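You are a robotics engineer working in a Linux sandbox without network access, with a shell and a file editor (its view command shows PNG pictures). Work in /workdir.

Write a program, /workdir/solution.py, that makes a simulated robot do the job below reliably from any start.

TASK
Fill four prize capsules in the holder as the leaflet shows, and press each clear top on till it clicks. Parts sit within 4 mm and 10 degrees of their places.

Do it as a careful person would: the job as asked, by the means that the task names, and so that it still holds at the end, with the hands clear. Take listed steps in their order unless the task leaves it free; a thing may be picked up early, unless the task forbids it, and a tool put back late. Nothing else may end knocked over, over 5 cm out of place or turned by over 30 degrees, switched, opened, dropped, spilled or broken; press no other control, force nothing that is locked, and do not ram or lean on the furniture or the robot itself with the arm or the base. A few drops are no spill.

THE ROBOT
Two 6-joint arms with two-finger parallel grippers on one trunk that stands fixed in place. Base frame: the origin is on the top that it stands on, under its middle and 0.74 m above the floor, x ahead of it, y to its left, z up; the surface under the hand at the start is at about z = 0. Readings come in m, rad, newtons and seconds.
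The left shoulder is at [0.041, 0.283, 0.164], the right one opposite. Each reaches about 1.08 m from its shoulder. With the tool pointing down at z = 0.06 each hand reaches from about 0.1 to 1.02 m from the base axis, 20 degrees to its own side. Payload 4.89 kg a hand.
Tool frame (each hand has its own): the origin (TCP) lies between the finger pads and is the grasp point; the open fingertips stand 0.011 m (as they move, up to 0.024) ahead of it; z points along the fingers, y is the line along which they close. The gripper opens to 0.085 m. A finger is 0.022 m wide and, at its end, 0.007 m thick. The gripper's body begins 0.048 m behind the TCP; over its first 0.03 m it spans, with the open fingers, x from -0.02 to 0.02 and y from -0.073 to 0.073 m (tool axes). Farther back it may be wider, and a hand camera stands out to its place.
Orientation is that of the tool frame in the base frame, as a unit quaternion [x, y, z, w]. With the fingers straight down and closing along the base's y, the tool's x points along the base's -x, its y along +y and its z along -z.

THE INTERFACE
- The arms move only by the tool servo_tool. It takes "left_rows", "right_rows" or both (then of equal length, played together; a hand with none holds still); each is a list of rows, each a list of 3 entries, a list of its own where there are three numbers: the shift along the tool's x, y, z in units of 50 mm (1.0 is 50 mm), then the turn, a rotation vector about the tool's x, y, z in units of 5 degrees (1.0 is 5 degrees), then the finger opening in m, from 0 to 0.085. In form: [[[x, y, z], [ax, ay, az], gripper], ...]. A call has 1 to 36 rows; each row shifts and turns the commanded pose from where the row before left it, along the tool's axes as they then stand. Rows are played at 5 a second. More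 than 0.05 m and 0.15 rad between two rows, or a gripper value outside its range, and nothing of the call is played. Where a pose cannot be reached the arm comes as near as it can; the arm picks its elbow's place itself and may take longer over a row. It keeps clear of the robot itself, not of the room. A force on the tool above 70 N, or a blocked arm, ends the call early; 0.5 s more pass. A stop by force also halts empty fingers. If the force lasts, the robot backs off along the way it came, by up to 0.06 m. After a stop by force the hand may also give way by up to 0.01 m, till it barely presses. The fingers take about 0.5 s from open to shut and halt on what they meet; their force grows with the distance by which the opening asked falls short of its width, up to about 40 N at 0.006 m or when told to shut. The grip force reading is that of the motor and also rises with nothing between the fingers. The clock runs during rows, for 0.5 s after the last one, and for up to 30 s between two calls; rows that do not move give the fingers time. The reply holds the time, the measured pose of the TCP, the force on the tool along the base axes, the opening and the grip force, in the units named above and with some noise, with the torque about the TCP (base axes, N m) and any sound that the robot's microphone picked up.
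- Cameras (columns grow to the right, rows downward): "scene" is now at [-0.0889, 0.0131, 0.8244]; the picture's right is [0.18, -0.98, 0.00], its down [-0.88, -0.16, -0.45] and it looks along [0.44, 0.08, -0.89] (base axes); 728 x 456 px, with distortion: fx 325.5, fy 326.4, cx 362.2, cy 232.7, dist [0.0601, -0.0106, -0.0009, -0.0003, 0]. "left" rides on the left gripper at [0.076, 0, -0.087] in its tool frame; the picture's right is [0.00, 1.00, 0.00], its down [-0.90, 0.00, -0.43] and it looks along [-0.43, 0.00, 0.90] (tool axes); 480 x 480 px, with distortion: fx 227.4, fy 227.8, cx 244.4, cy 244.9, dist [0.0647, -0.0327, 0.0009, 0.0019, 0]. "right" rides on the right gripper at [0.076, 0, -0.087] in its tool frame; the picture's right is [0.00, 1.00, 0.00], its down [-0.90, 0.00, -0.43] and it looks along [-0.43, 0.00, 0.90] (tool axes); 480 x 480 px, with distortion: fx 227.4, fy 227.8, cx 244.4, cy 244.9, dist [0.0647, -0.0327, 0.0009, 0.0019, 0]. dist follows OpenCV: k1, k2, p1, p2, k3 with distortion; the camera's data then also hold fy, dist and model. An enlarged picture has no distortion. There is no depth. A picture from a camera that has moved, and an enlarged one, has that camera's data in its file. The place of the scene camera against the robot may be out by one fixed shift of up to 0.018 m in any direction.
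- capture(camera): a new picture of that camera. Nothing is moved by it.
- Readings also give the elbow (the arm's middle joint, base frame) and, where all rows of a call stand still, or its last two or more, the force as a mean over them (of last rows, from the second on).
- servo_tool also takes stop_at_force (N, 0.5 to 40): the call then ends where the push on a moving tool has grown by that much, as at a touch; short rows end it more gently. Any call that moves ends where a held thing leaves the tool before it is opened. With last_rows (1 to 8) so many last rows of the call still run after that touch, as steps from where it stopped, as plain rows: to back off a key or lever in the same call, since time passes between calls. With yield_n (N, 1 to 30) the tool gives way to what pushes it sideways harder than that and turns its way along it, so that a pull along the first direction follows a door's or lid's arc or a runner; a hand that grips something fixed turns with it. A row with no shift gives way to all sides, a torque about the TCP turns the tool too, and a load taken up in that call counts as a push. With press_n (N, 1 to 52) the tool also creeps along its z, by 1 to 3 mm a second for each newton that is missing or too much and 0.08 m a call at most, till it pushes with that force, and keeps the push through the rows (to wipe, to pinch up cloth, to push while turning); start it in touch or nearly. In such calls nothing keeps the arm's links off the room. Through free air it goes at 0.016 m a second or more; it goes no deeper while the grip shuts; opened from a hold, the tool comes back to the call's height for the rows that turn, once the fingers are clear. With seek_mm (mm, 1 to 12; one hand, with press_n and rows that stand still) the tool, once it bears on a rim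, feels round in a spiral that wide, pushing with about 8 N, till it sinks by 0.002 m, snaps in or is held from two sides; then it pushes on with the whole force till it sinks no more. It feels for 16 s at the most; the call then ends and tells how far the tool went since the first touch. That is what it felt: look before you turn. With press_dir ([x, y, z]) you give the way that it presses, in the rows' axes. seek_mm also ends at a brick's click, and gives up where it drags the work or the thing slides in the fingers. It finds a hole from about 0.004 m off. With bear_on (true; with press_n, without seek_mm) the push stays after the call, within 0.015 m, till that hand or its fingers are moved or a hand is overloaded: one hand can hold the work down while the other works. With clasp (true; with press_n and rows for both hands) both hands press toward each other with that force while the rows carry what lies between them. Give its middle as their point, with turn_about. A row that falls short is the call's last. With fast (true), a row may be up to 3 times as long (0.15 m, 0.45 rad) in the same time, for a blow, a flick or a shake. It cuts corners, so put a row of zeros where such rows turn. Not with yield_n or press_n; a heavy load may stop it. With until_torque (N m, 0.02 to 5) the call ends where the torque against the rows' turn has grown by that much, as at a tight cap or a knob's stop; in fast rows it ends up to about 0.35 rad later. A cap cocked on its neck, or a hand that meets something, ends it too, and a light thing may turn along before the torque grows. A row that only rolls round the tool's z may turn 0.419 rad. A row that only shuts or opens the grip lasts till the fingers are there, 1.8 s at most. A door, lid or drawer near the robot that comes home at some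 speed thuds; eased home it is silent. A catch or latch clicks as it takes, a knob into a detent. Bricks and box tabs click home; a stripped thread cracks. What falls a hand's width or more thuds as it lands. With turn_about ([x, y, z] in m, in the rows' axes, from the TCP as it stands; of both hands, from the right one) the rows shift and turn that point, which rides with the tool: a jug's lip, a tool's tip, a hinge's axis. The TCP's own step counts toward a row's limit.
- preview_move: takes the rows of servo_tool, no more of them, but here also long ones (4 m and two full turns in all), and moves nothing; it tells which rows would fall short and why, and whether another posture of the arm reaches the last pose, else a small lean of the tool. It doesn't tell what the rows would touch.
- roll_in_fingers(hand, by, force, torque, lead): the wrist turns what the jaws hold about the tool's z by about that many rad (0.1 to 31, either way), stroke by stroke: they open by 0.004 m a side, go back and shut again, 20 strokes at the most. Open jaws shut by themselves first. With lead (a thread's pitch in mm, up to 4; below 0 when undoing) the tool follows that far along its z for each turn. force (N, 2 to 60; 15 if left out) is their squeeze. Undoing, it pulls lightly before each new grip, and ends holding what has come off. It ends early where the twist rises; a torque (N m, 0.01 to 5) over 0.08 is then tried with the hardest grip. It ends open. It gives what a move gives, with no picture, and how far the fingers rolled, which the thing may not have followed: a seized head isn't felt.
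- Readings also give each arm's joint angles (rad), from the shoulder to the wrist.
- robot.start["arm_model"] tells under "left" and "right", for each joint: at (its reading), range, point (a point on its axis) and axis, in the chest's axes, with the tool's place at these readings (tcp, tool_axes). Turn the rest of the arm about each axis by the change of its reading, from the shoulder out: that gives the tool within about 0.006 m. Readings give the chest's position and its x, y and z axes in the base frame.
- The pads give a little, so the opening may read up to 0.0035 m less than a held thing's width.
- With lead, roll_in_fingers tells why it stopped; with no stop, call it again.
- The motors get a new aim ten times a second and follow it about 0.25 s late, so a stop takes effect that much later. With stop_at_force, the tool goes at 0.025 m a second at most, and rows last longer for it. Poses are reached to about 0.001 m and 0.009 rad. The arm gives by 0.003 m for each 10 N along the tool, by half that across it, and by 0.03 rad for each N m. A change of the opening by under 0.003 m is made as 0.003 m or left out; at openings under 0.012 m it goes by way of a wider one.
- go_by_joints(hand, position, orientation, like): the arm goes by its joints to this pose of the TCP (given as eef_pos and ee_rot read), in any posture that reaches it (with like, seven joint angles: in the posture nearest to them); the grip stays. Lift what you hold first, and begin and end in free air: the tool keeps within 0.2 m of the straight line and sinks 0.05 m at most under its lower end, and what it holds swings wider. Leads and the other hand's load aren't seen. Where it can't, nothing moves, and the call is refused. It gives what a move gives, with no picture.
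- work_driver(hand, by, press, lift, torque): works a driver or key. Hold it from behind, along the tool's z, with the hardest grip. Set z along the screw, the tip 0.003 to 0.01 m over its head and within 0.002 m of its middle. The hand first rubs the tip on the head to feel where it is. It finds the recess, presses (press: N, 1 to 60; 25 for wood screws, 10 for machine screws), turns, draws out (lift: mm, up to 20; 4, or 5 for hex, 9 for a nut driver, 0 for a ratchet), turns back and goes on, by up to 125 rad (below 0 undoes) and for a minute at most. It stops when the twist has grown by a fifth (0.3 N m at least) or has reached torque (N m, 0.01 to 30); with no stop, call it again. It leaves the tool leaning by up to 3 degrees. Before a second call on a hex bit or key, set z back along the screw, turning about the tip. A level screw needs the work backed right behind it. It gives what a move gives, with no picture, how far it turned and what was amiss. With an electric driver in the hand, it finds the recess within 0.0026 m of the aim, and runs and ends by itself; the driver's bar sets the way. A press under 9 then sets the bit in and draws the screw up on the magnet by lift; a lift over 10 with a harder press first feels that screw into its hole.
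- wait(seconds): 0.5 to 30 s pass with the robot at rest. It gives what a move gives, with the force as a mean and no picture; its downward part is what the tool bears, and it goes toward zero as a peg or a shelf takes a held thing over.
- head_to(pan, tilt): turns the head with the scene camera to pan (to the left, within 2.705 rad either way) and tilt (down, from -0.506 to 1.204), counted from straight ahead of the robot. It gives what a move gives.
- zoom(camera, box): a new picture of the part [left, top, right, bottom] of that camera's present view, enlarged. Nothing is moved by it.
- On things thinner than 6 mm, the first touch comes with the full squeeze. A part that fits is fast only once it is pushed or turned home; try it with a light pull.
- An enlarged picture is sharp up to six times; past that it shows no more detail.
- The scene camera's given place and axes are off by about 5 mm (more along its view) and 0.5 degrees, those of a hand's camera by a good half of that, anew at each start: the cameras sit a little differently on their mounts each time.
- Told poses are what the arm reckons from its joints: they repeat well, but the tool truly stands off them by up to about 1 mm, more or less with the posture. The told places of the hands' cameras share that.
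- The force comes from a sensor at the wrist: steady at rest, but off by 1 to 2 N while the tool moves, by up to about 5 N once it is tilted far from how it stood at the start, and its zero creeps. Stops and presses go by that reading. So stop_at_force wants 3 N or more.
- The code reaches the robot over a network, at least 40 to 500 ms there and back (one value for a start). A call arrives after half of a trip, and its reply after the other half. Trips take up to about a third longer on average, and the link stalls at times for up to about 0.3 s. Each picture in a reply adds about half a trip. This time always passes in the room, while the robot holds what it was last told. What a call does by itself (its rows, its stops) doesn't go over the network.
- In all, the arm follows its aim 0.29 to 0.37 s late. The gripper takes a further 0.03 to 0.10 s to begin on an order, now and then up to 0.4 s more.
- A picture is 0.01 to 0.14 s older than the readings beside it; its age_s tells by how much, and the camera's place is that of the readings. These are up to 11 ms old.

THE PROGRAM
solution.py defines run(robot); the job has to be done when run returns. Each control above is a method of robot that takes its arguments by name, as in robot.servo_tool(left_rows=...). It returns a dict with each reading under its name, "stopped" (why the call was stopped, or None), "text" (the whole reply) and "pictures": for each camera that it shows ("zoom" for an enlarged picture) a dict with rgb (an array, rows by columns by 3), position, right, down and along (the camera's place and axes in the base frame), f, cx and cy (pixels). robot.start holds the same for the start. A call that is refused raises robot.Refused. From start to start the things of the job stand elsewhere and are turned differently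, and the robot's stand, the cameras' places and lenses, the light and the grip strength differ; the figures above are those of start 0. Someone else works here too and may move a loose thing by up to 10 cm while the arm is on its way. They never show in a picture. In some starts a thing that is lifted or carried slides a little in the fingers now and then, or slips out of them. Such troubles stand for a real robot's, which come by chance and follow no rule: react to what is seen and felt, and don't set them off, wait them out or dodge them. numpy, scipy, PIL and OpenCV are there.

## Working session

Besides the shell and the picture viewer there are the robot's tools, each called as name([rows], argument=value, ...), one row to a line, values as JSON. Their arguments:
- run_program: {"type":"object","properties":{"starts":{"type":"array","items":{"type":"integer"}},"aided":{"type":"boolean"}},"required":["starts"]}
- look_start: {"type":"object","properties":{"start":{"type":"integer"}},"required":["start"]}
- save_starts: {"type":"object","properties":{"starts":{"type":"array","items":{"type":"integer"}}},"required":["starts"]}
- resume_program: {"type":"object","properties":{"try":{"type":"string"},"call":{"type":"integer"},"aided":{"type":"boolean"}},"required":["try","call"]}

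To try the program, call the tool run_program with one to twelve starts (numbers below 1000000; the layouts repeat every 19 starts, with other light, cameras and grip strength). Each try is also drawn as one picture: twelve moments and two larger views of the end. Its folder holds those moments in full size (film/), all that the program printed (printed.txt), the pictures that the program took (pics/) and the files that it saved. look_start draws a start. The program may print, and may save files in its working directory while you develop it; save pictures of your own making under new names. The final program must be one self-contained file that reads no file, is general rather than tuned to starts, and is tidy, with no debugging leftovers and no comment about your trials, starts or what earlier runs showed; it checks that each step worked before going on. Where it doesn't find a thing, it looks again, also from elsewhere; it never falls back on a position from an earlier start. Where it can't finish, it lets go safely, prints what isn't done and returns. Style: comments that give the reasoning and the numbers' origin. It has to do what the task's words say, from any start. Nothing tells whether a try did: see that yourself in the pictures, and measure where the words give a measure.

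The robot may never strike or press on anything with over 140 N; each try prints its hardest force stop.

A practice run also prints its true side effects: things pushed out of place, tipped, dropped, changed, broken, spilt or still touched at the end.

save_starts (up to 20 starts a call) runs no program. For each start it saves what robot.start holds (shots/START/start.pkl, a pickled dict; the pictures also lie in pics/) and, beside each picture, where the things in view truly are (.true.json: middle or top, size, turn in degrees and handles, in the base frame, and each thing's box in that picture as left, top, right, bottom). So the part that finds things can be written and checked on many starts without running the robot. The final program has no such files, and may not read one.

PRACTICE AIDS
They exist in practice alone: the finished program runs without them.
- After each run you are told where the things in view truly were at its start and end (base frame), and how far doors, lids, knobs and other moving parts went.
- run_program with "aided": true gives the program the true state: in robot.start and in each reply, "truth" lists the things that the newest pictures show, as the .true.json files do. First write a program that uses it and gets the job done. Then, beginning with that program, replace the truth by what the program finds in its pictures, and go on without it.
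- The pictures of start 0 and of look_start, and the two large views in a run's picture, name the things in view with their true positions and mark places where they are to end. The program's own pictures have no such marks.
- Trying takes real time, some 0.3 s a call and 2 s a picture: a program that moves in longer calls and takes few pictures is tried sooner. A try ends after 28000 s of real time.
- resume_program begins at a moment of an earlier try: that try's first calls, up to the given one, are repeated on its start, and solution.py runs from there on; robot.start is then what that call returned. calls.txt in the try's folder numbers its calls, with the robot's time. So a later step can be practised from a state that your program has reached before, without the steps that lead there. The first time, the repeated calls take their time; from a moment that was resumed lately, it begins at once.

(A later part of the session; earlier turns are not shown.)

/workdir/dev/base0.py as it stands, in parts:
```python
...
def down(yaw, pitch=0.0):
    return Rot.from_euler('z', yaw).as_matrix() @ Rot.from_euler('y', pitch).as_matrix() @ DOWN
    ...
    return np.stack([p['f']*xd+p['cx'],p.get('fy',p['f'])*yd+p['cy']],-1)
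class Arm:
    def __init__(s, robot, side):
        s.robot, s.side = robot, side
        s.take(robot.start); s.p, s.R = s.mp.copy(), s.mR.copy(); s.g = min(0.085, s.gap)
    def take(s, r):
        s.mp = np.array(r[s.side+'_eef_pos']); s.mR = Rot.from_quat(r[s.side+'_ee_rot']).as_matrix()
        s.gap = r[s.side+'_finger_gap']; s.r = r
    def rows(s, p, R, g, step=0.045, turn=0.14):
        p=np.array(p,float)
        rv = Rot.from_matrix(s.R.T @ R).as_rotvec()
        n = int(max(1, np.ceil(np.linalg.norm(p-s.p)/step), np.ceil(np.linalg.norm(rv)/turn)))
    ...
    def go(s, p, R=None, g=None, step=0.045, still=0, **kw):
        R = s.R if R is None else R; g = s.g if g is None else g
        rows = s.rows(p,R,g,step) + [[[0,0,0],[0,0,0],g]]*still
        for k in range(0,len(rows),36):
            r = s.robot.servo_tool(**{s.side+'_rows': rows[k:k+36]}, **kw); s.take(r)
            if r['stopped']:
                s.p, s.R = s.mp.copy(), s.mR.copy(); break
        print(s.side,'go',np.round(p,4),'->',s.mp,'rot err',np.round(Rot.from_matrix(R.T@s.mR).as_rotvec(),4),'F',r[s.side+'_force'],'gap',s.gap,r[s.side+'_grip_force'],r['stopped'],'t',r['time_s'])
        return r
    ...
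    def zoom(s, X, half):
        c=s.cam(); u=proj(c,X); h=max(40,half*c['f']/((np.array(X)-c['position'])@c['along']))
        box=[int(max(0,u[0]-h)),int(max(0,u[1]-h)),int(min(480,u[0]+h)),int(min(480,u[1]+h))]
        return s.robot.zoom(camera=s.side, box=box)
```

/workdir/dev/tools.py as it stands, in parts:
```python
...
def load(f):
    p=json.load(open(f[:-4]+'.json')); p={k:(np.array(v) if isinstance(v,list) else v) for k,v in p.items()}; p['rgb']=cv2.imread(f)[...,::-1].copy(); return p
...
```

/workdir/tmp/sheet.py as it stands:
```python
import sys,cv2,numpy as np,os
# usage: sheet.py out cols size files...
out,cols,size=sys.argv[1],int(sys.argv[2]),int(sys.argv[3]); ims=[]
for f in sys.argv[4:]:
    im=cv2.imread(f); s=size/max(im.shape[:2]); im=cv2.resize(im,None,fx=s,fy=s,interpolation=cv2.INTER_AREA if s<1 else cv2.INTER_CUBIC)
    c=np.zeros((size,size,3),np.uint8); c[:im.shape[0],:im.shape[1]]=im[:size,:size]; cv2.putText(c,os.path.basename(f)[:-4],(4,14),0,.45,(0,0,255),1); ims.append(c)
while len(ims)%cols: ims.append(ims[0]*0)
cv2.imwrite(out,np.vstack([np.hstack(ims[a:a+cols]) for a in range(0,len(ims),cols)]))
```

View /workdir/tmp/a.png

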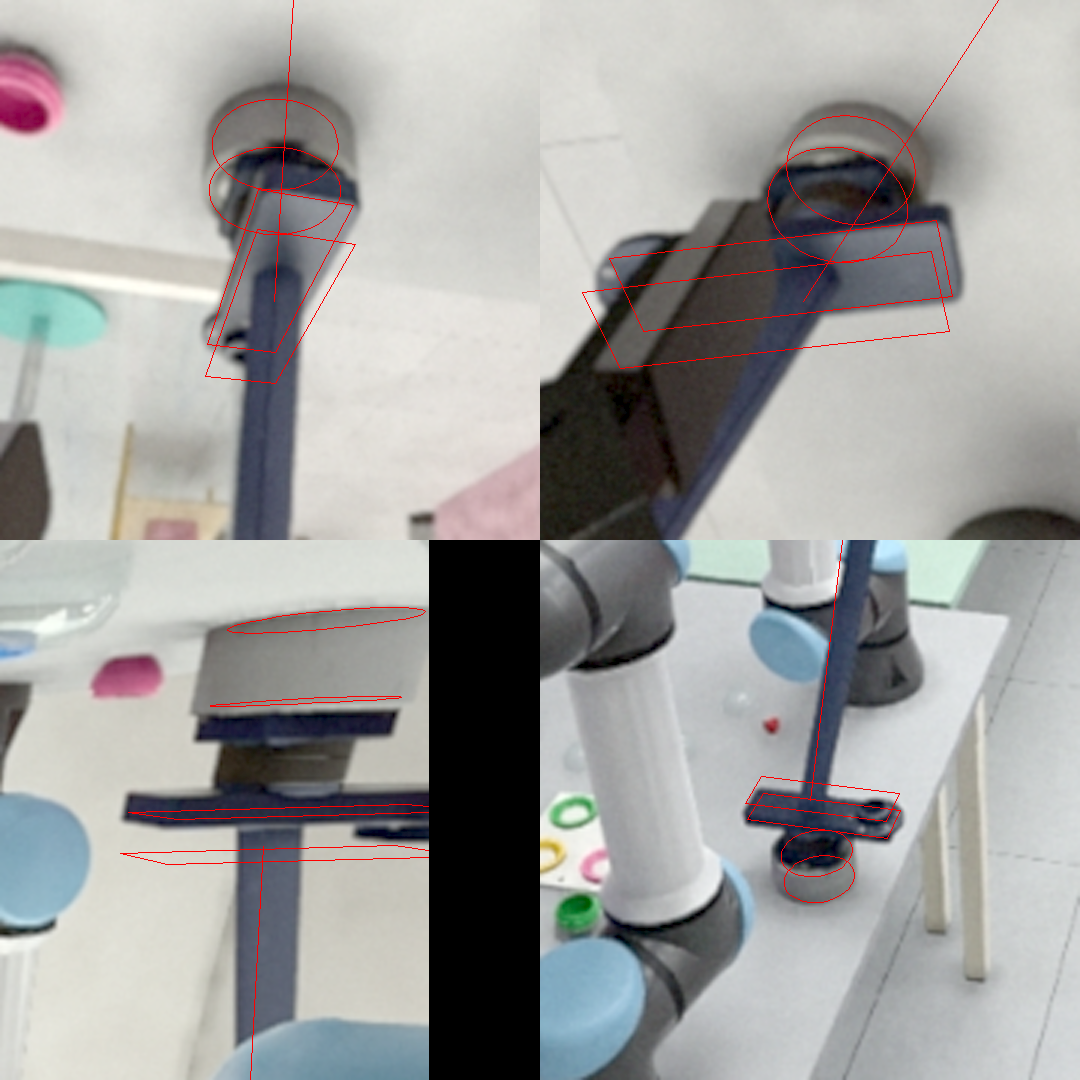

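```bash
cd /workdir; cat > tmp/fitprobe.py <<'EOF'
import sys; sys.path.insert(0,'dev')
from base0 import *; from tools import *
import re
UP=np.array([0,0,1.])
def ik(P,R):
    # left arm, batch
    z=R[:,:,2]; W=P-0.242*z-[0.06,0.42,0.164]
    d=np.hypot(W[:,0],W[:,1]); a=np.arctan2(W[:,1],W[:,0])+np.arcsin(np.minimum(1,0.134/d))
    er=np.c_[np.cos(a),np.sin(a),0*a]; el=np.c_[-np.sin(a),np.cos(a),0*a]
    ax=np.cross(z,el); s=np.linalg.norm(ax,axis=1); ax/=s[:,None]
    V=W-0.1*ax; r=(V*er).sum(1); h=V[:,2]; L=np.hypot(r,h)
    q4=np.arccos(np.clip((L*L-.425**2-.392**2)/(2*.425*.392),-1,1))
    q2=np.arctan2(r,h)-np.arctan2(.392*np.sin(q4),.425+.392*np.cos(q4))
    q5=q2+q4+np.pi/2-np.arctan2((ax*er).sum(1),ax[:,2])
    q6=np.arctan2(s,-(z*el).sum(1))
    q7=np.arctan2((R[:,:,1]*ax).sum(1),-(R[:,:,0]*ax).sum(1))
    B=np.array([0.06,0.42,0.164]); E=B+.425*(np.sin(q2)[:,None]*er+np.cos(q2)[:,None]*UP)
    w2=B+V; w1=w2+.127*el
    caps=dict(base=(B-[0,0,.164]+0*er,B+[0,0,.02]+0*er,.06),sh=(B-.038*el,B-.158*el,.06),ua=(B-.138*el,E-.138*el,.05),
      el=(E-.027*el,E-.147*el,.055),fa=(E-.007*el,w1,.038),w1=(w1+.02*el,w1-.12*el,.04),w2=(w2-.01*ax,w2+.11*ax,.04),w3=(B+W-.02*z,P-.11*z,.04))
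    return np.c_[-a,q2,q4,q5,q6,q7],caps
def segd(X,a,b):
    ab=(b-a)[:,None]; t=np.clip(((X-a[:,None])*ab).sum(-1)/(ab*ab).sum(-1),0,1); return np.linalg.norm(X-a[:,None]-t[...,None]*ab,axis=-1)
def boxd(X,lo,hi):
    q=np.maximum(np.array(lo)-X,X-np.array(hi)); return np.linalg.norm(np.maximum(q,0),axis=-1)+np.minimum(q.max(-1),0)
def hand(g):
    tip=0.011+0.057*(np.sqrt(1-((g/2-.0052)/.057)**2)-.756); S=[]
    for s in (-1,1):
        for x in (-.005,.005):
            for z in (.006,.018,.03): S.append([x,s*(g/2+.006),tip-z,.007])
        S+=[[0,s*(g/2+.019),tip-.048,.016],[0,s*(g/4+.04),-.05,.016],[0,s*.056,-.075,.016],[0,s*.022,-.07,.026]]
    S+=[[.08,0,-.097,.024],[.055,0,-.115,.012],[-.04,0,-.095,.02],[0,0,-.11,.04]]
    return np.array(S)
if __name__=='__main__':
    s=pickle.load(open('shots/0/start.pkl','rb')); print(ik(np.array([[0.1195, 0.1506, 0.1497]]),Rot.from_quat([[0.751, 0.66, -0.001, 0.001]]).as_matrix())[0])
    out,data=pickle.load(open('runs/006_start0/probe.pkl','rb')); H=hand(.065); rows=[]
    for poses,txt in data:
        m=re.search(r'\(row (\d): ([^;]*)',txt); 
        if m and m.group(1)!='4': continue
        P=np.linspace(poses[2][0],poses[3][0],14); R=np.array([poses[3][1]]*14); q,c=ik(P,R)
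        X=P[:,None]+np.einsum('nij,kj->nki',R,H[:,:3]); r=H[:,3]
        W=np.concatenate([np.linspace(c[k][0],c[k][1],6,axis=1) for k in ('w1','w2','w3')],1); F=np.linspace(c['fa'][0],c['fa'][1],20,axis=1)
        f={}
        for nm,Y,rr in (('hand',X,r),('wrist',W,.04),('fa',F,.038)):
            for k in ('base','sh','ua'):
                if nm=='fa' and k=='ua': continue
                f[nm+'-'+k]=(segd(Y,*c[k][:2])-c[k][2]-rr).min()
            f[nm+'-mast']=min((boxd(Y,[-.11,-.027,.088],[.075,.027,.105])-rr).min(),(segd(Y,np.zeros((14,3))+[0,0,.1],np.zeros((14,3))+[-.14,0,.75])-.02-rr).min(),(np.hypot(np.hypot(Y[...,0],Y[...,1]).clip(.05)-.05,(Y[...,2]-.042).clip(0))-rr).min())
        f['hand-fa']=(segd(X,*c['fa'][:2])-.038-r).min()
        lim=min(2.862-q[:,2].max(),3.054-abs(q[:,5]).max(),q[:,1].min()+1.658,q[:,4].min()-.15,2.967-q[:,4].max(),4.76-q[:,3].max())
        k=min(f,key=f.get); rows.append((m.group(2)[:28] if m else 'ok',k,f[k],lim))
    import collections
    print(collections.Counter(r[0] for r in rows))
    for k in sorted(set(r[1] for r in rows)):
        ok=sorted(r[2] for r in rows if r[1]==k and r[0]=='ok'); bad=sorted(r[2] for r in rows if r[1]==k and r[0]!='ok' and r[3]>0.02)
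        print(k,len(ok),len(bad),'ok min',np.round(ok[:6],3),'bad max',np.round(bad[-12:],3))
    print([ (r[0],r[1],round(r[2],3),round(r[3],2)) for r in rows if r[0]!='ok' and r[2]>0.025 and r[3]>0.02][:30])
    print(sorted(round(r[3],2) for r in rows if r[0]=='ok')[:10])
EOF
python3 tmp/fitprobe.py
```

```text
[[ 0.84424525 -0.56982458  2.4795958   1.91176048  1.56878485  0.85535722]]
Counter({'ok': 522, 'the arm would meet the robot': 460, 'joint 6 at its end (1 is at ': 20, 'the arm would meet the other': 7})
fa-mast 0 0 ok min [] bad max []
hand-base 15 8 ok min [0.037 0.041 0.042 0.042 0.043 0.048] bad max [0.009 0.012 0.012 0.013 0.018 0.02  0.02  0.03 ]
hand-fa 24 0 ok min [0.048 0.05  0.051 0.053 0.057 0.057] bad max []
hand-mast 354 61 ok min [-0.03  -0.027 -0.026 -0.023 -0.022 -0.021] bad max [0.    0.002 0.003 0.007 0.021 0.022 0.025 0.027 0.032 0.036 0.037 0.049]
hand-sh 84 64 ok min [-0.004  0.002  0.009  0.011  0.018  0.018] bad max [0.015 0.015 0.016 0.016 0.017 0.017 0.018 0.019 0.021 0.024 0.029 0.03 ]
wrist-base 18 54 ok min [0.039 0.039 0.04  0.041 0.041 0.042] bad max [0.026 0.026 0.026 0.027 0.027 0.027 0.028 0.028 0.028 0.029 0.032 0.035]
wrist-mast 4 3 ok min [-0.007 -0.005 -0.004 -0.   ] bad max [-0.007  0.003  0.009]
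wrist-sh 0 0 ok min [] bad max []
wrist-ua 23 4 ok min [0.055 0.058 0.058 0.059 0.059 0.059] bad max [0.019 0.021 0.022 0.026]
[('the arm would meet the robot', 'wrist-base', np.float64(0.028), np.float64(0.03)), ('the arm would meet the robot', 'wrist-base', np.float64(0.025), np.float64(0.05)), ('the arm would meet the other', 'hand-mast', np.float64(0.037), np.float64(0.63)), ('the arm would meet the robot', 'wrist-ua', np.float64(0.026), np.float64(0.05)), ('the arm would meet the robot', 'wrist-base', np.float64(0.032), np.float64(0.07)), ('the arm would meet the other', 'hand-mast', np.float64(0.036), np.float64(0.81)), ('the arm would meet the robot', 'wrist-base', np.float64(0.029), np.float64(0.06)), ('the arm would meet the other', 'hand-mast', np.float64(0.049), np.float64(1.13)), ('the arm would meet the robot', 'wrist-base', np.float64(0.026), np.float64(0.06)), ('the arm would meet the robot', 'hand-sh', np.float64(0.029), np.float64(0.07)), ('the arm would meet the robot', 'wrist-base', np.float64(0.028), np.float64(0.06)), ('the arm would meet the robot', 'hand-sh', np.float64(0.03), np.float64(0.07)), ('the arm would meet the other', 'hand-mast', np.float64(0.032), np.float64(0.87)), ('the arm would meet the robot', 'wrist-base', np.float64(0.028), np.float64(0.06)), ('the arm would meet the robot', 'wrist-base', np.float64(0.026), np.float64(0.06)), ('the arm would meet the robot', 'wrist-base', np.float64(0.026), np.float64(0.05)), ('the arm would meet the robot', 'wrist-base', np.float64(0.027), np.float64(0.06)), ('the arm would meet the robot', 'wrist-base', np.float64(0.035), np.float64(0.07)), ('the arm would meet the robot', 'wrist-base', np.float64(0.027), np.float64(0.06)), ('the arm would meet the other', 'hand-mast', np.float64(0.027), np.float64(0.9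)), ('the arm would meet the robot', 'wrist-base', np.float64(0.027), np.float64(0.06)), ('the arm would meet the robot', 'hand-base', np.float64(0.03), np.float64(0.16)), ('the arm would meet the robot', 'wrist-base', np.float64(0.025), np.float64(0.05)), ('the arm would meet the robot', 'wrist-base', np.float64(0.026), np.float64(0.05))]
[np.float64(0.0), np.float64(0.03), np.float64(0.06), np.float64(0.06), np.float64(0.06), np.float64(0.07), np.float64(0.07), np.float64(0.08), np.float64(0.08), np.float64(0.08)]
```

```bash
cd /workdir; python3 - <<'EOF'
import re
s=open('dev/base0.py').read()
s=s.replace("        R = s.R if R is None else R; g = s.g if g is None else g\n","        R = s.R if R is None else R; g = s.g if g is None else g\n        s.p, s.R = s.mp.copy(), s.mR.copy()\n")
s=s.replace("        print(s.side,'go'","        if s.loud: print(s.side,'go'").replace("class Arm:\n","class Arm:\n    loud=True\n")
open('dev/base0.py','w').write(s)
EOF
cat dev/base0.py > solution.py; cat >> solution.py <<'EOF'
def run(robot):
    L=Arm(robot,'left'); R=Arm(robot,'right'); Arm.loud=False
    L.go([0.35,0.42,0.33],down(0)); R.go([0.35,-0.42,0.33],down(0))
    H=np.array([0.24,0.0,0.0])
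    for A,s in ((L,1),(R,-1)):
        A.go([0.33,0.1*s,0.25],down(0))
        for dx,dy,z,yaw in ((0.03,0,0.13,0),(0,0.03,0.13,1.3),(0,0,0.13,0),(0,-0.03,0.13,-1.5),(-0.02,0,0.13,-3.0),(0.0,0.0,0.08,-2.0),(0.02,0.05,0.2,-0.5)):
            A.go(H+[dx,dy*s,z],down(yaw*s),still=3); A.zoom(H+[0,0,0.01],0.1)
        A.go([0.35,0.42*s,0.33],down(0))
EOF
```

```text
(no output)
```

run_program(starts=[0], aided=true)

```text
start 0: the program ran to its end; ended at 59 s after 34 calls; force stops 0; side effects: none; picture: runs/007_start0/film.png
truly, at the start (base frame, m): capsule cup middle [0.014, 0.16, 0.014], turned 38.0 degrees; dice prize middle [0.258, 0.254, 0.009], turned 103.0 degrees; capsule cup middle [0.251, 0.148, 0.014], turned -159.0 degrees; heart prize middle [0.346, -0.197, 0.008], turned 144.0 degrees; capsule cup middle [0.326, 0.294, 0.014], turned -175.0 degrees; flower prize middle [0.159, 0.264, 0.008], turned 149.0 degrees; capsule cup middle [0.368, 0.214, 0.014], turned -165.0 degrees; star prize middle [0.296, -0.173, 0.008], turned 168.0 degrees; capsule top middle [0.363, 0.094, 0.014], turned 176.0 degrees; capsule top middle [0.149, -0.266, 0.014], turned -32.0 degrees; capsule top middle [0.216, -0.165, 0.014], turned 127.0 degrees; capsule top middle [0.285, -0.274, 0.014], turned 176.0 degrees; leaflet middle [0.525, 0.01, 0.133], turned -91.0 degrees; twine reel middle [0.57, -0.48, 0.03], turned -100.0 degrees; twine reel middle [0.57, 0.48, 0.03], turned 180.0 degrees
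truly, at the end (base frame, m): capsule cup middle [0.014, 0.16, 0.014], turned 38.0 degrees; dice prize middle [0.258, 0.254, 0.009], turned 103.0 degrees; capsule cup middle [0.251, 0.148, 0.014], turned -159.0 degrees; heart prize middle [0.346, -0.197, 0.008], turned 144.0 degrees; capsule cup middle [0.326, 0.294, 0.014], turned -175.0 degrees; flower prize middle [0.159, 0.264, 0.008], turned 149.0 degrees; capsule cup middle [0.368, 0.214, 0.014], turned -165.0 degrees; star prize middle [0.296, -0.173, 0.008], turned 168.0 degrees; capsule top middle [0.363, 0.094, 0.014], turned 176.0 degrees; capsule top middle [0.149, -0.266, 0.014], turned -32.0 degrees; capsule top middle [0.216, -0.165, 0.014], turned 127.0 degrees; capsule top middle [0.285, -0.274, 0.014], turned 176.0 degrees; twine reel middle [0.57, -0.48, 0.03], turned -100.0 degrees; twine reel middle [0.57, 0.48, 0.03], turned 180.0 degrees; case cover middle [0.342, 0.688, 0.058], turned -90.0 degrees; twine reel middle [0.56, 0.59, 0.03], turned -140.0 degrees
```

```bash
cd /workdir; python3 tmp/sheet.py tmp/a.png 5 300 $(ls runs/007_start0/pics/*.png | grep -v 000_); cat $(ls runs/007_start0/pics/*zoom.json | head -2)
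```

```text
{"position": [0.195, 0.0004, 0.2172], "right": [0.0018, 1.0, 0.0024], "down": [0.9026, -0.0026, 0.4304], "along": [0.4304, 0.0013, -0.9026], "f": 503.7, "cx": 241.5, "cy": 353.3, "age_s": 0.111}{"position": [0.2203, -0.0425, 0.2171], "right": [-0.9639, 0.2663, -0.0044], "down": [0.2387, 0.8711, 0.4292], "along": [0.1182, 0.4127, -0.9032], "f": 503.3, "cx": 260.7, "cy": 352.1, "age_s": 0.112}
```

View /workdir/tmp/a.png

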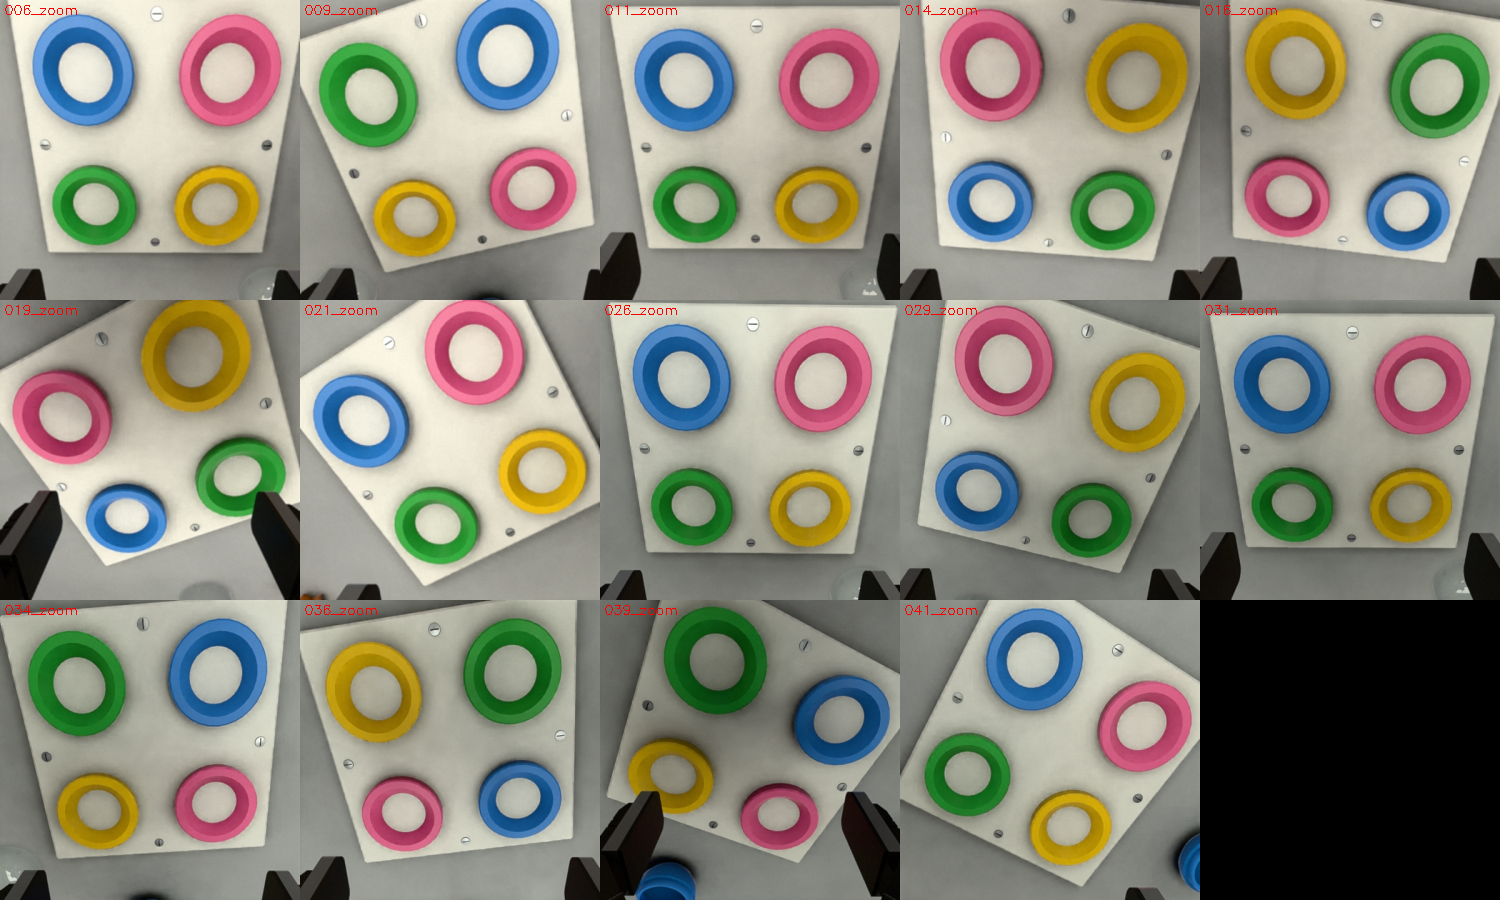

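```bash
cd /workdir; cat > tmp/fitholder.py <<'EOF'
import sys; sys.path.insert(0,'dev')
from base0 import *; from tools import *
from scipy.optimize import least_squares
from scipy.ndimage import map_coordinates
fs=sorted(glob.glob('runs/007_start0/pics/*zoom.png')); P=[load(f) for f in fs]
def pix(p,X,m):
    A=Rot.from_matrix(np.c_[p['right'],p['down'],p['along']]).as_matrix()
    d=((X-p['position'])@A-m[:3])@Rot.from_rotvec(m[3:6]).as_matrix()
    return d[...,:2]/d[...,2:]*p['f']+[p['cx'],p['cy']]
def model(x,k,kind,t):
    hx,hy,yaw,pitch,rin,rout,h,zp=x[12:20]
    c=np.array([[1,1],[1,-1],[-1,1],[-1,-1]])[k]*pitch/2
    r=np.where(kind==0,rin,rout); z=np.where(kind==1,zp+h,zp)
    q=c+r[:,None]*np.c_[np.cos(t),np.sin(t)]
    return np.c_[hx+q[:,0]*np.cos(yaw)-q[:,1]*np.sin(yaw),hy+q[:,0]*np.sin(yaw)+q[:,1]*np.cos(yaw),z]
x=np.r_[np.zeros(12),0.24,0,0,0.08,0.016,0.029,0.007,0.005]
for p in P:
    f=p['rgb'].astype(np.float32); p['sat']=cv2.GaussianBlur((f.max(2)-f.min(2))/(f.max(2)+20),(0,0),.8)
for it,L in enumerate((16,10,5,3,3)):
    obs=[]
    for i,p in enumerate(P):
        m=x[6*(i//7):]; t=np.tile(np.arange(48)*np.pi/24,8); k=np.repeat(np.arange(4),96); kind=np.tile(np.repeat([0,1],48),4)
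        X=model(x,k,kind,t); rad=np.c_[np.cos(t+x[14]),np.sin(t+x[14])]; facing=((p['position']-X)[:,:2]*rad).sum(1)>0
        kind=np.where((kind==1)&facing,2,kind); X=model(x,k,kind,t); u=pix(p,X,m); d=pix(p,model(x,k,kind,t+.01),m)-u; n=np.c_[d[:,1],-d[:,0]]; n/=np.linalg.norm(n,axis=1)[:,None]
        out=pix(p,X+np.c_[rad*.001,0*t],m)-u; n*=np.sign((n*out).sum(1))[:,None]; n[kind==0]*=-1
        s=np.arange(-L,L+.1,.5); U=u[:,None]+s[:,None]*n[:,None]; v=map_coordinates(p['sat'],[U[...,1],U[...,0]],order=1,mode='nearest'); g=-np.gradient(v,axis=1)
        j=g.argmax(1); ok=(g.max(1)>.02)&(j>0)&(j<len(s)-1)&(u.min(1)>5)&(u.max(1)<475); j=j.clip(1,len(s)-2); a=np.arange(len(j)); off=s[j]+.25*(g[a,j-1]-g[a,j+1])/(g[a,j-1]-2*g[a,j]+g[a,j+1]-1e-9)
        obs.append((k[ok],kind[ok],t[ok],(u+off[:,None]*n)[ok],n[ok]))
    def res(x,split=False):
        r=[((pix(p,model(x,*o[:3]),x[6*(i//7):])-o[3])*o[4]).sum(1) for i,(p,o) in enumerate(zip(P,obs))]
        return r if split else np.concatenate(r+[[(x[19]-.005)*1e5]])
    x=least_squares(res,x,loss='soft_l1',f_scale=.5,x_scale=1e-3).x
    print(np.round(x*1000,2))
print([ (len(r),round(float(np.median(abs(r))),2)) for r in res(x,True)])
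np.save('tmp/cal0.npy',x)
EOF
python3 tmp/fitholder.py
```

```text
[ -2.47   1.44   5.02   6.13  -3.75   0.73  -0.41  -0.93  -1.23  -1.2
  -0.72  -1.68 240.6    0.53  -3.7   84.13  16.    28.62   6.98   5.  ]
[ -2.13   0.57   6.44   3.03  -6.26   0.62  -0.45  -1.11  -1.21  -2.04
  -1.38   0.77 240.89   0.53  -6.37  84.1   16.2   28.73   6.87   5.  ]
[ -2.11   0.58   6.5    3.09  -6.33   0.54  -0.46  -1.1   -1.17  -1.96
  -1.3    0.78 240.89   0.53  -6.32  84.08  16.2   28.72   6.89   5.  ]
[-2.1800e+00  6.7000e-01  6.4200e+00  3.5300e+00 -6.0000e+00  1.2000e-01
 -4.5000e-01 -1.0800e+00 -1.2000e+00 -1.9300e+00 -1.2300e+00  3.0000e-01
  2.4085e+02  5.3000e-01 -5.8500e+00  8.4090e+01  1.6210e+01  2.8730e+01
  6.8800e+00  5.0000e+00]
[-2.2200e+00  7.1000e-01  6.3900e+00  3.7400e+00 -5.8500e+00 -3.0000e-02
 -4.5000e-01 -1.0700e+00 -1.2200e+00 -1.8800e+00 -1.2100e+00  1.4000e-01
  2.4084e+02  5.3000e-01 -5.6800e+00  8.4100e+01  1.6210e+01  2.8730e+01
  6.8900e+00  5.0000e+00]
[(380, 0.82), (360, 1.19), (384, 0.37), (375, 0.95), (357, 1.3), (371, 0.38), (378, 0.22), (381, 0.67), (384, 0.82), (384, 0.82), (384, 0.62), (379, 0.93), (378, 0.4), (381, 0.24)]
```

```bash
cd /workdir; cat >> tmp/fitholder.py <<'EOF'
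np.set_printoptions(suppress=True,linewidth=200)
for i,(p,o) in enumerate(zip(P,obs)):
    f=lambda m:((pix(p,model(x,*o[:3]),m)-o[3])*o[4]).sum(1)
    r=least_squares(f,x[6*(i//7):][:6],loss='soft_l1',f_scale=.5,x_scale=1e-3)
    X=np.array([x[12],x[13],.005]); m0=x[6*(i//7):][:6]
    d=(pix(p,X,r.x)-pix(p,X,m0))/p['f']*((X-p['position'])@p['along'])
    print(i,np.round(r.x*1000,2),np.round(np.median(abs(r.fun)),2),'shift mm',np.round(d*1000,2), 'base', np.round(1000*(d[0]*p['right']+d[1]*p['down']),2))
EOF
python3 tmp/fitholder.py | tail -14
```

```text
0 [-1.8  -0.47  6.55  0.91 -7.45 -0.7 ] 0.21 shift mm [-0.05  0.54] base [ 0.49 -0.05  0.23]
1 [-1.29 -0.08  6.56  0.34 -6.77 -0.19] 0.18 shift mm [-0.76  0.02] base [ 0.74 -0.19  0.01]
2 [-1.52 -0.19  6.32  0.35 -8.2  -0.85] 0.19 shift mm [-0.18  0.16] base [ 0.15 -0.18  0.07]
3 [-2.96 -0.37  6.43 -1.48 -5.05  0.16] 0.25 shift mm [ 0.6  -0.07] base [ 0.59  0.11 -0.03]
4 [-2.23  0.01  6.71 -2.73 -5.23 -0.25] 0.21 shift mm [-0.1  -0.79] base [ 0.69  0.19 -0.34]
5 [-1.94 -0.    6.44 -0.89 -8.22 -1.09] 0.26 shift mm [ 0.14 -0.09] base [ 0.16  0.01 -0.04]
6 [-1.5  -0.73  6.55 -0.89 -8.58 -1.11] 0.18 shift mm [0.06 0.03] base [0.05 0.04 0.01]
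7 [ 0.21 -0.87 -1.11 -2.72 -3.65 -0.83] 0.21 shift mm [-0.09 -0.42] base [-0.37 -0.09 -0.18]
8 [-0.28 -1.99 -1.35 -6.24  0.17  0.82] 0.21 shift mm [-0.48 -0.03] base [-0.47 -0.1  -0.01]
9 [ 0.3  -1.08 -1.1  -3.76 -3.56 -0.49] 0.22 shift mm [-0.2  -0.43] base [-0.39 -0.2  -0.19]
10 [-0.32 -1.23 -1.38 -2.93 -3.59 -0.09] 0.18 shift mm [ 0.39 -0.04] base [-0.39 -0.01 -0.02]
11 [ 0.05 -2.11 -1.79 -4.21 -3.31 -0.28] 0.14 shift mm [-0.02  0.61] base [-0.55  0.1   0.26]
12 [-0.63 -1.35 -1.27 -2.38 -1.06  0.21] 0.16 shift mm [0.16 0.19] base [-0.22  0.09  0.08]
13 [-0.45 -1.2  -1.25 -1.92 -1.37  0.18] 0.17 shift mm [0.04 0.12] base [0.07 0.09 0.05]
```

```bash
cd /workdir; cat >> dev/base0.py <<'EOF'
def tip(g): return 0.011+0.057*(np.sqrt(1-((g/2-.0052)/.057)**2)-.756)
def exact(A,p,R=None,g=None):
    R=A.R if R is None else R
    loud,Arm.loud=Arm.loud,False
    A.go(p,R,g,still=1)
    for k in range(3):
        if np.linalg.norm(A.mp-p)<.0003: break
        A.go(p,R,still=1)
    Arm.loud=loud
    print('exact',k,np.round((A.mp-p)*1000,1),np.round(Rot.from_matrix(R.T@A.mR).as_rotvec(),4))
def snd(r): 
    print('   TEXT',[l for l in r['text'].split('\n') if not l.startswith(('left_','right_','chest','head','time_s','left joints','right joints'))])
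def tru(robot,cam,names):
    r=robot.capture(camera=cam); t=r['truth']; t=t['things'] if isinstance(t,dict) else t
    for a in t:
        if any(n in a['name'] for n in names) and np.hypot(a['centre'][0]-.24,a['centre'][1])<.1: print('   TRUTH',a['name'],a['centre'],a['yaw'],a['tilt'],a['foot_top_z'])
EOF
cat dev/base0.py > solution.py; cat >> solution.py <<'EOF'
def run(robot):
    L=Arm(robot,'left'); R=Arm(robot,'right')
    L.go([0.35,0.42,0.33],down(0)); R.go([0.35,-0.42,0.33],down(0))
    H=np.array([0.241,0.0005,0.0]); Z=np.array([0,0,1.])
    L.go([0.3,0.1,0.1],down(0),g=0.0)
    for p in ([0.17,0.12,0],H):
        p=np.array(p); L.go(p+Z*.1,down(0)); exact(L,p+Z*.036)
        r=L.go(p+Z*.015,step=.001,stop_at_force=3); snd(r); r=robot.wait(seconds=.5); print(r['left_eef_pos'],r['left_force'],r.get('left_mean force'))
        L.go(p+Z*.1,down(0))
    c=np.array([0.251,0.148,0]); B=H+[-.042,-.042,0]
    L.go(c+Z*.1,down(0),g=.066); exact(L,c+Z*.034); L.go(c+Z*.034,g=.048,still=3)
    L.go(c+Z*.1); L.go(B+Z*.1); exact(L,B+Z*.05); L.zoom(B+Z*.03,.04)
    r=L.go(B+Z*.03,step=.001,stop_at_force=3); snd(r); r=robot.wait(seconds=.5); L.take(r); print(r['left_eef_pos'],r['left_force'],r.get('left_mean force'))
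    r=L.go(L.mp,g=.06,still=3); snd(r); L.go(B+Z*.1); tru(robot,'left',['cup'])
    L.go([0.35,0.42,0.33],down(0))
    c=np.array([0.346,-0.197,0]); y0=np.radians(144)-np.pi; y1=np.radians(-90)+np.pi
    y0=np.radians(144); y1=np.radians(270)
    y0-=np.pi; y1-=np.pi
    z=0.010+tip(.021)
    R.go(c+Z*.1,down(y0),g=.04); exact(R,c+Z*z); R.go(c+Z*z,g=.018,still=3); R.zoom(c+Z*.008,.025)
    R.go(c+Z*.1); R.go(B+Z*.1,down(y1)); exact(R,B+Z*(.034+tip(.021))); R.zoom(B+Z*.03,.035)
    r=R.go(R.mp,g=.028,still=3); snd(r); R.go(B+Z*.1); tru(robot,'right',['cup','heart']); R.zoom(B+Z*.02,.035)
    c=np.array([0.285,-0.274,0]); z=0.002+tip(.051)
    R.go(c+Z*.1,down(0),g=.066); exact(R,c+Z*z); R.go(c+Z*z,g=.049,still=3); R.zoom(c+Z*.01,.04)
    R.go(c+Z*.11); R.zoom(c+Z*.1,.04); R.go(B+Z*.11,down(0)); exact(R,B+Z*(z+.04)); R.zoom(B+Z*.04,.04)
    r=R.go(B+Z*(z+.02),step=.001,stop_at_force=4); snd(r); r=robot.wait(seconds=.5); R.take(r); print(r['right_eef_pos'],r['right_force'],r.get('right_mean force')); tru(robot,'right',['cup','top'])
    for f in (10,20,30,45):
        r=R.go(R.mp,still=8,press_n=f); snd(r); tru(robot,'right',['cup','top','heart'])
    R.zoom(B+Z*.04,.04)
    r=R.go(R.mp,g=.062,still=3); R.go(B+Z*.12); tru(robot,'right',['cup','top','heart']); R.zoom(B+Z*.03,.04)
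EOF
```

```text
(no output)
```

run_program(starts=[0], aided=true)

```text
start 0: the program ran to its end; ended at 110 s after 87 calls; force stops 0; side effects: none; picture: runs/008_start0/film.png
truly, at the start (base frame, m): capsule cup middle [0.014, 0.16, 0.014], turned 38.0 degrees; dice prize middle [0.258, 0.254, 0.009], turned 103.0 degrees; capsule cup middle [0.251, 0.148, 0.014], turned -159.0 degrees; heart prize middle [0.346, -0.197, 0.008], turned 144.0 degrees; capsule cup middle [0.326, 0.294, 0.014], turned -175.0 degrees; flower prize middle [0.159, 0.264, 0.008], turned 149.0 degrees; capsule cup middle [0.368, 0.214, 0.014], turned -165.0 degrees; star prize middle [0.296, -0.173, 0.008], turned 168.0 degrees; capsule top middle [0.363, 0.094, 0.014], turned 176.0 degrees; capsule top middle [0.149, -0.266, 0.014], turned -32.0 degrees; capsule top middle [0.216, -0.165, 0.014], turned 127.0 degrees; capsule top middle [0.285, -0.274, 0.014], turned 176.0 degrees; leaflet middle [0.525, 0.01, 0.133], turned -91.0 degrees; twine reel middle [0.57, -0.48, 0.03], turned -100.0 degrees; twine reel middle [0.57, 0.48, 0.03], turned 180.0 degrees
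truly, at the end (base frame, m): capsule cup middle [0.014, 0.16, 0.014], turned 38.0 degrees; dice prize middle [0.258, 0.254, 0.009], turned 103.0 degrees; capsule cup middle [0.198, -0.036, 0.026], turned -153.0 degrees; heart prize middle [0.194, -0.038, 0.022], turned -105.0 degrees; capsule cup middle [0.326, 0.294, 0.014], turned -175.0 degrees; flower prize middle [0.159, 0.264, 0.008], turned 149.0 degrees; capsule cup middle [0.368, 0.214, 0.014], turned -165.0 degrees; star prize middle [0.296, -0.173, 0.008], turned 168.0 degrees; capsule top middle [0.363, 0.094, 0.014], turned 176.0 degrees; capsule top middle [0.149, -0.266, 0.014], turned -32.0 degrees; capsule top middle [0.216, -0.165, 0.014], turned 127.0 degrees; capsule top middle [0.198, -0.043, 0.047], turned 174.0 degrees; leaflet middle [0.525, 0.01, 0.133], turned -91.0 degrees; twine reel middle [0.57, 0.48, 0.03], turned 180.0 degrees; case cover middle [0.342, 0.688, 0.058], turned -90.0 degrees; twine reel middle [0.56, 0.59, 0.03], turned -140.0 degrees
as asked; the commanded pose now lies on the row's line, as far along as the tool got"]
[0.1987, -0.0421, 0.0549] [0.0, 0.0, 1.1] [-0.02, 0.02, 1.07]
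   TRUTH capsule cup [0.198, -0.042, 0.022] -157.0 0 [0.008, 0.036]
   TRUTH capsule top [0.199, -0.042, 0.045] 176.0 0 [0.031, 0.059]
right go [ 0.1987 -0.0421  0.0549] -> [ 0.1986 -0.0418  0.0546] rot err [0. 0. 0.] F [-1.6, -1.8, 9.1] gap 0.0508 17.8 None t 97.0
   TEXT []
   TRUTH capsule cup [0.198, -0.042, 0.022] -157.0 0 [0.008, 0.036]
   TRUTH heart prize [0.195, -0.043, 0.019] -111.0 0 [0.012, 0.027]
   TRUTH capsule top [0.199, -0.041, 0.045] 176.0 0 [0.031, 0.058]
right go [ 0.1986 -0.0418  0.0546] -> [ 0.1994 -0.0415  0.0482] rot err [ 0.01  -0.002  0.   ] F [-2.7, -3.9, 18.6] gap 0.0505 17.3 None t 99.6
   TEXT []
   TRUTH capsule cup [0.198, -0.042, 0.022] -158.0 1 [0.008, 0.036]
   TRUTH heart prize [0.195, -0.043, 0.019] -111.0 1 [0.012, 0.027]
   TRUTH capsule top [0.199, -0.042, 0.045] 175.0 0 [0.031, 0.058]
right go [ 0.1994 -0.0415  0.0482] -> [ 0.1991 -0.0409  0.0366] rot err [ 0.008 -0.002  0.004] F [-2.4, 3.6, 12.1] gap 0.0502 4.5 stopped in row 9 (right hand): the held thing left the tool; the commanded pose is now the measured one t 102.3
   TEXT ['stopped in row 9 (right hand): the held thing left the tool; the commanded pose is now the measured one']
   TRUTH capsule cup [0.198, -0.041, 0.023] -157.0 2 [0.007, 0.038]
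   TRUTH heart prize [0.194, -0.042, 0.02] -111.0 2 [0.012, 0.028]
   TRUTH capsule top [0.198, -0.041, 0.045] 170.0 2 [0.031, 0.06]
right go [ 0.1991 -0.0409  0.0366] -> [ 0.1996 -0.0406  0.0302] rot err [ 0.014 -0.01   0.   ] F [-6.5, -0.9, 43.5] gap 0.0601 35.2 None t 104.9
   TEXT []
   TRUTH capsule cup [0.198, -0.036, 0.026] -153.0 14 [0.005, 0.047]
   TRUTH heart prize [0.194, -0.038, 0.023] -106.0 14 [0.012, 0.034]
   TRUTH capsule top [0.199, -0.041, 0.048] 173.0 14 [0.028, 0.069]
right go [ 0.1996 -0.0406  0.0302] -> [ 0.2006 -0.0452  0.0266] rot err [0.026 0.004 0.004] F [-0.2, -11.3, 37.3] gap 0.0673 35.0 None t 108.7
right go [ 0.199  -0.0415  0.12  ] -> [ 0.1981 -0.0435  0.0837] rot err [-0.03   0.006  0.002] F [-0.2, -0.2, -0.9] gap 0.0627 0.0 stopped in row 3 (right hand): the held thing left the tool; the commanded pose is now the measured one t 109.8
   TRUTH capsule cup [0.198, -0.036, 0.026] -153.0 19 [0.002, 0.05]
   TRUTH heart prize [0.194, -0.038, 0.022] -105.0 19 [0.011, 0.034]
   TRUTH capsule top [0.198, -0.043, 0.047] 174.0 19 [0.025, 0.069]
```

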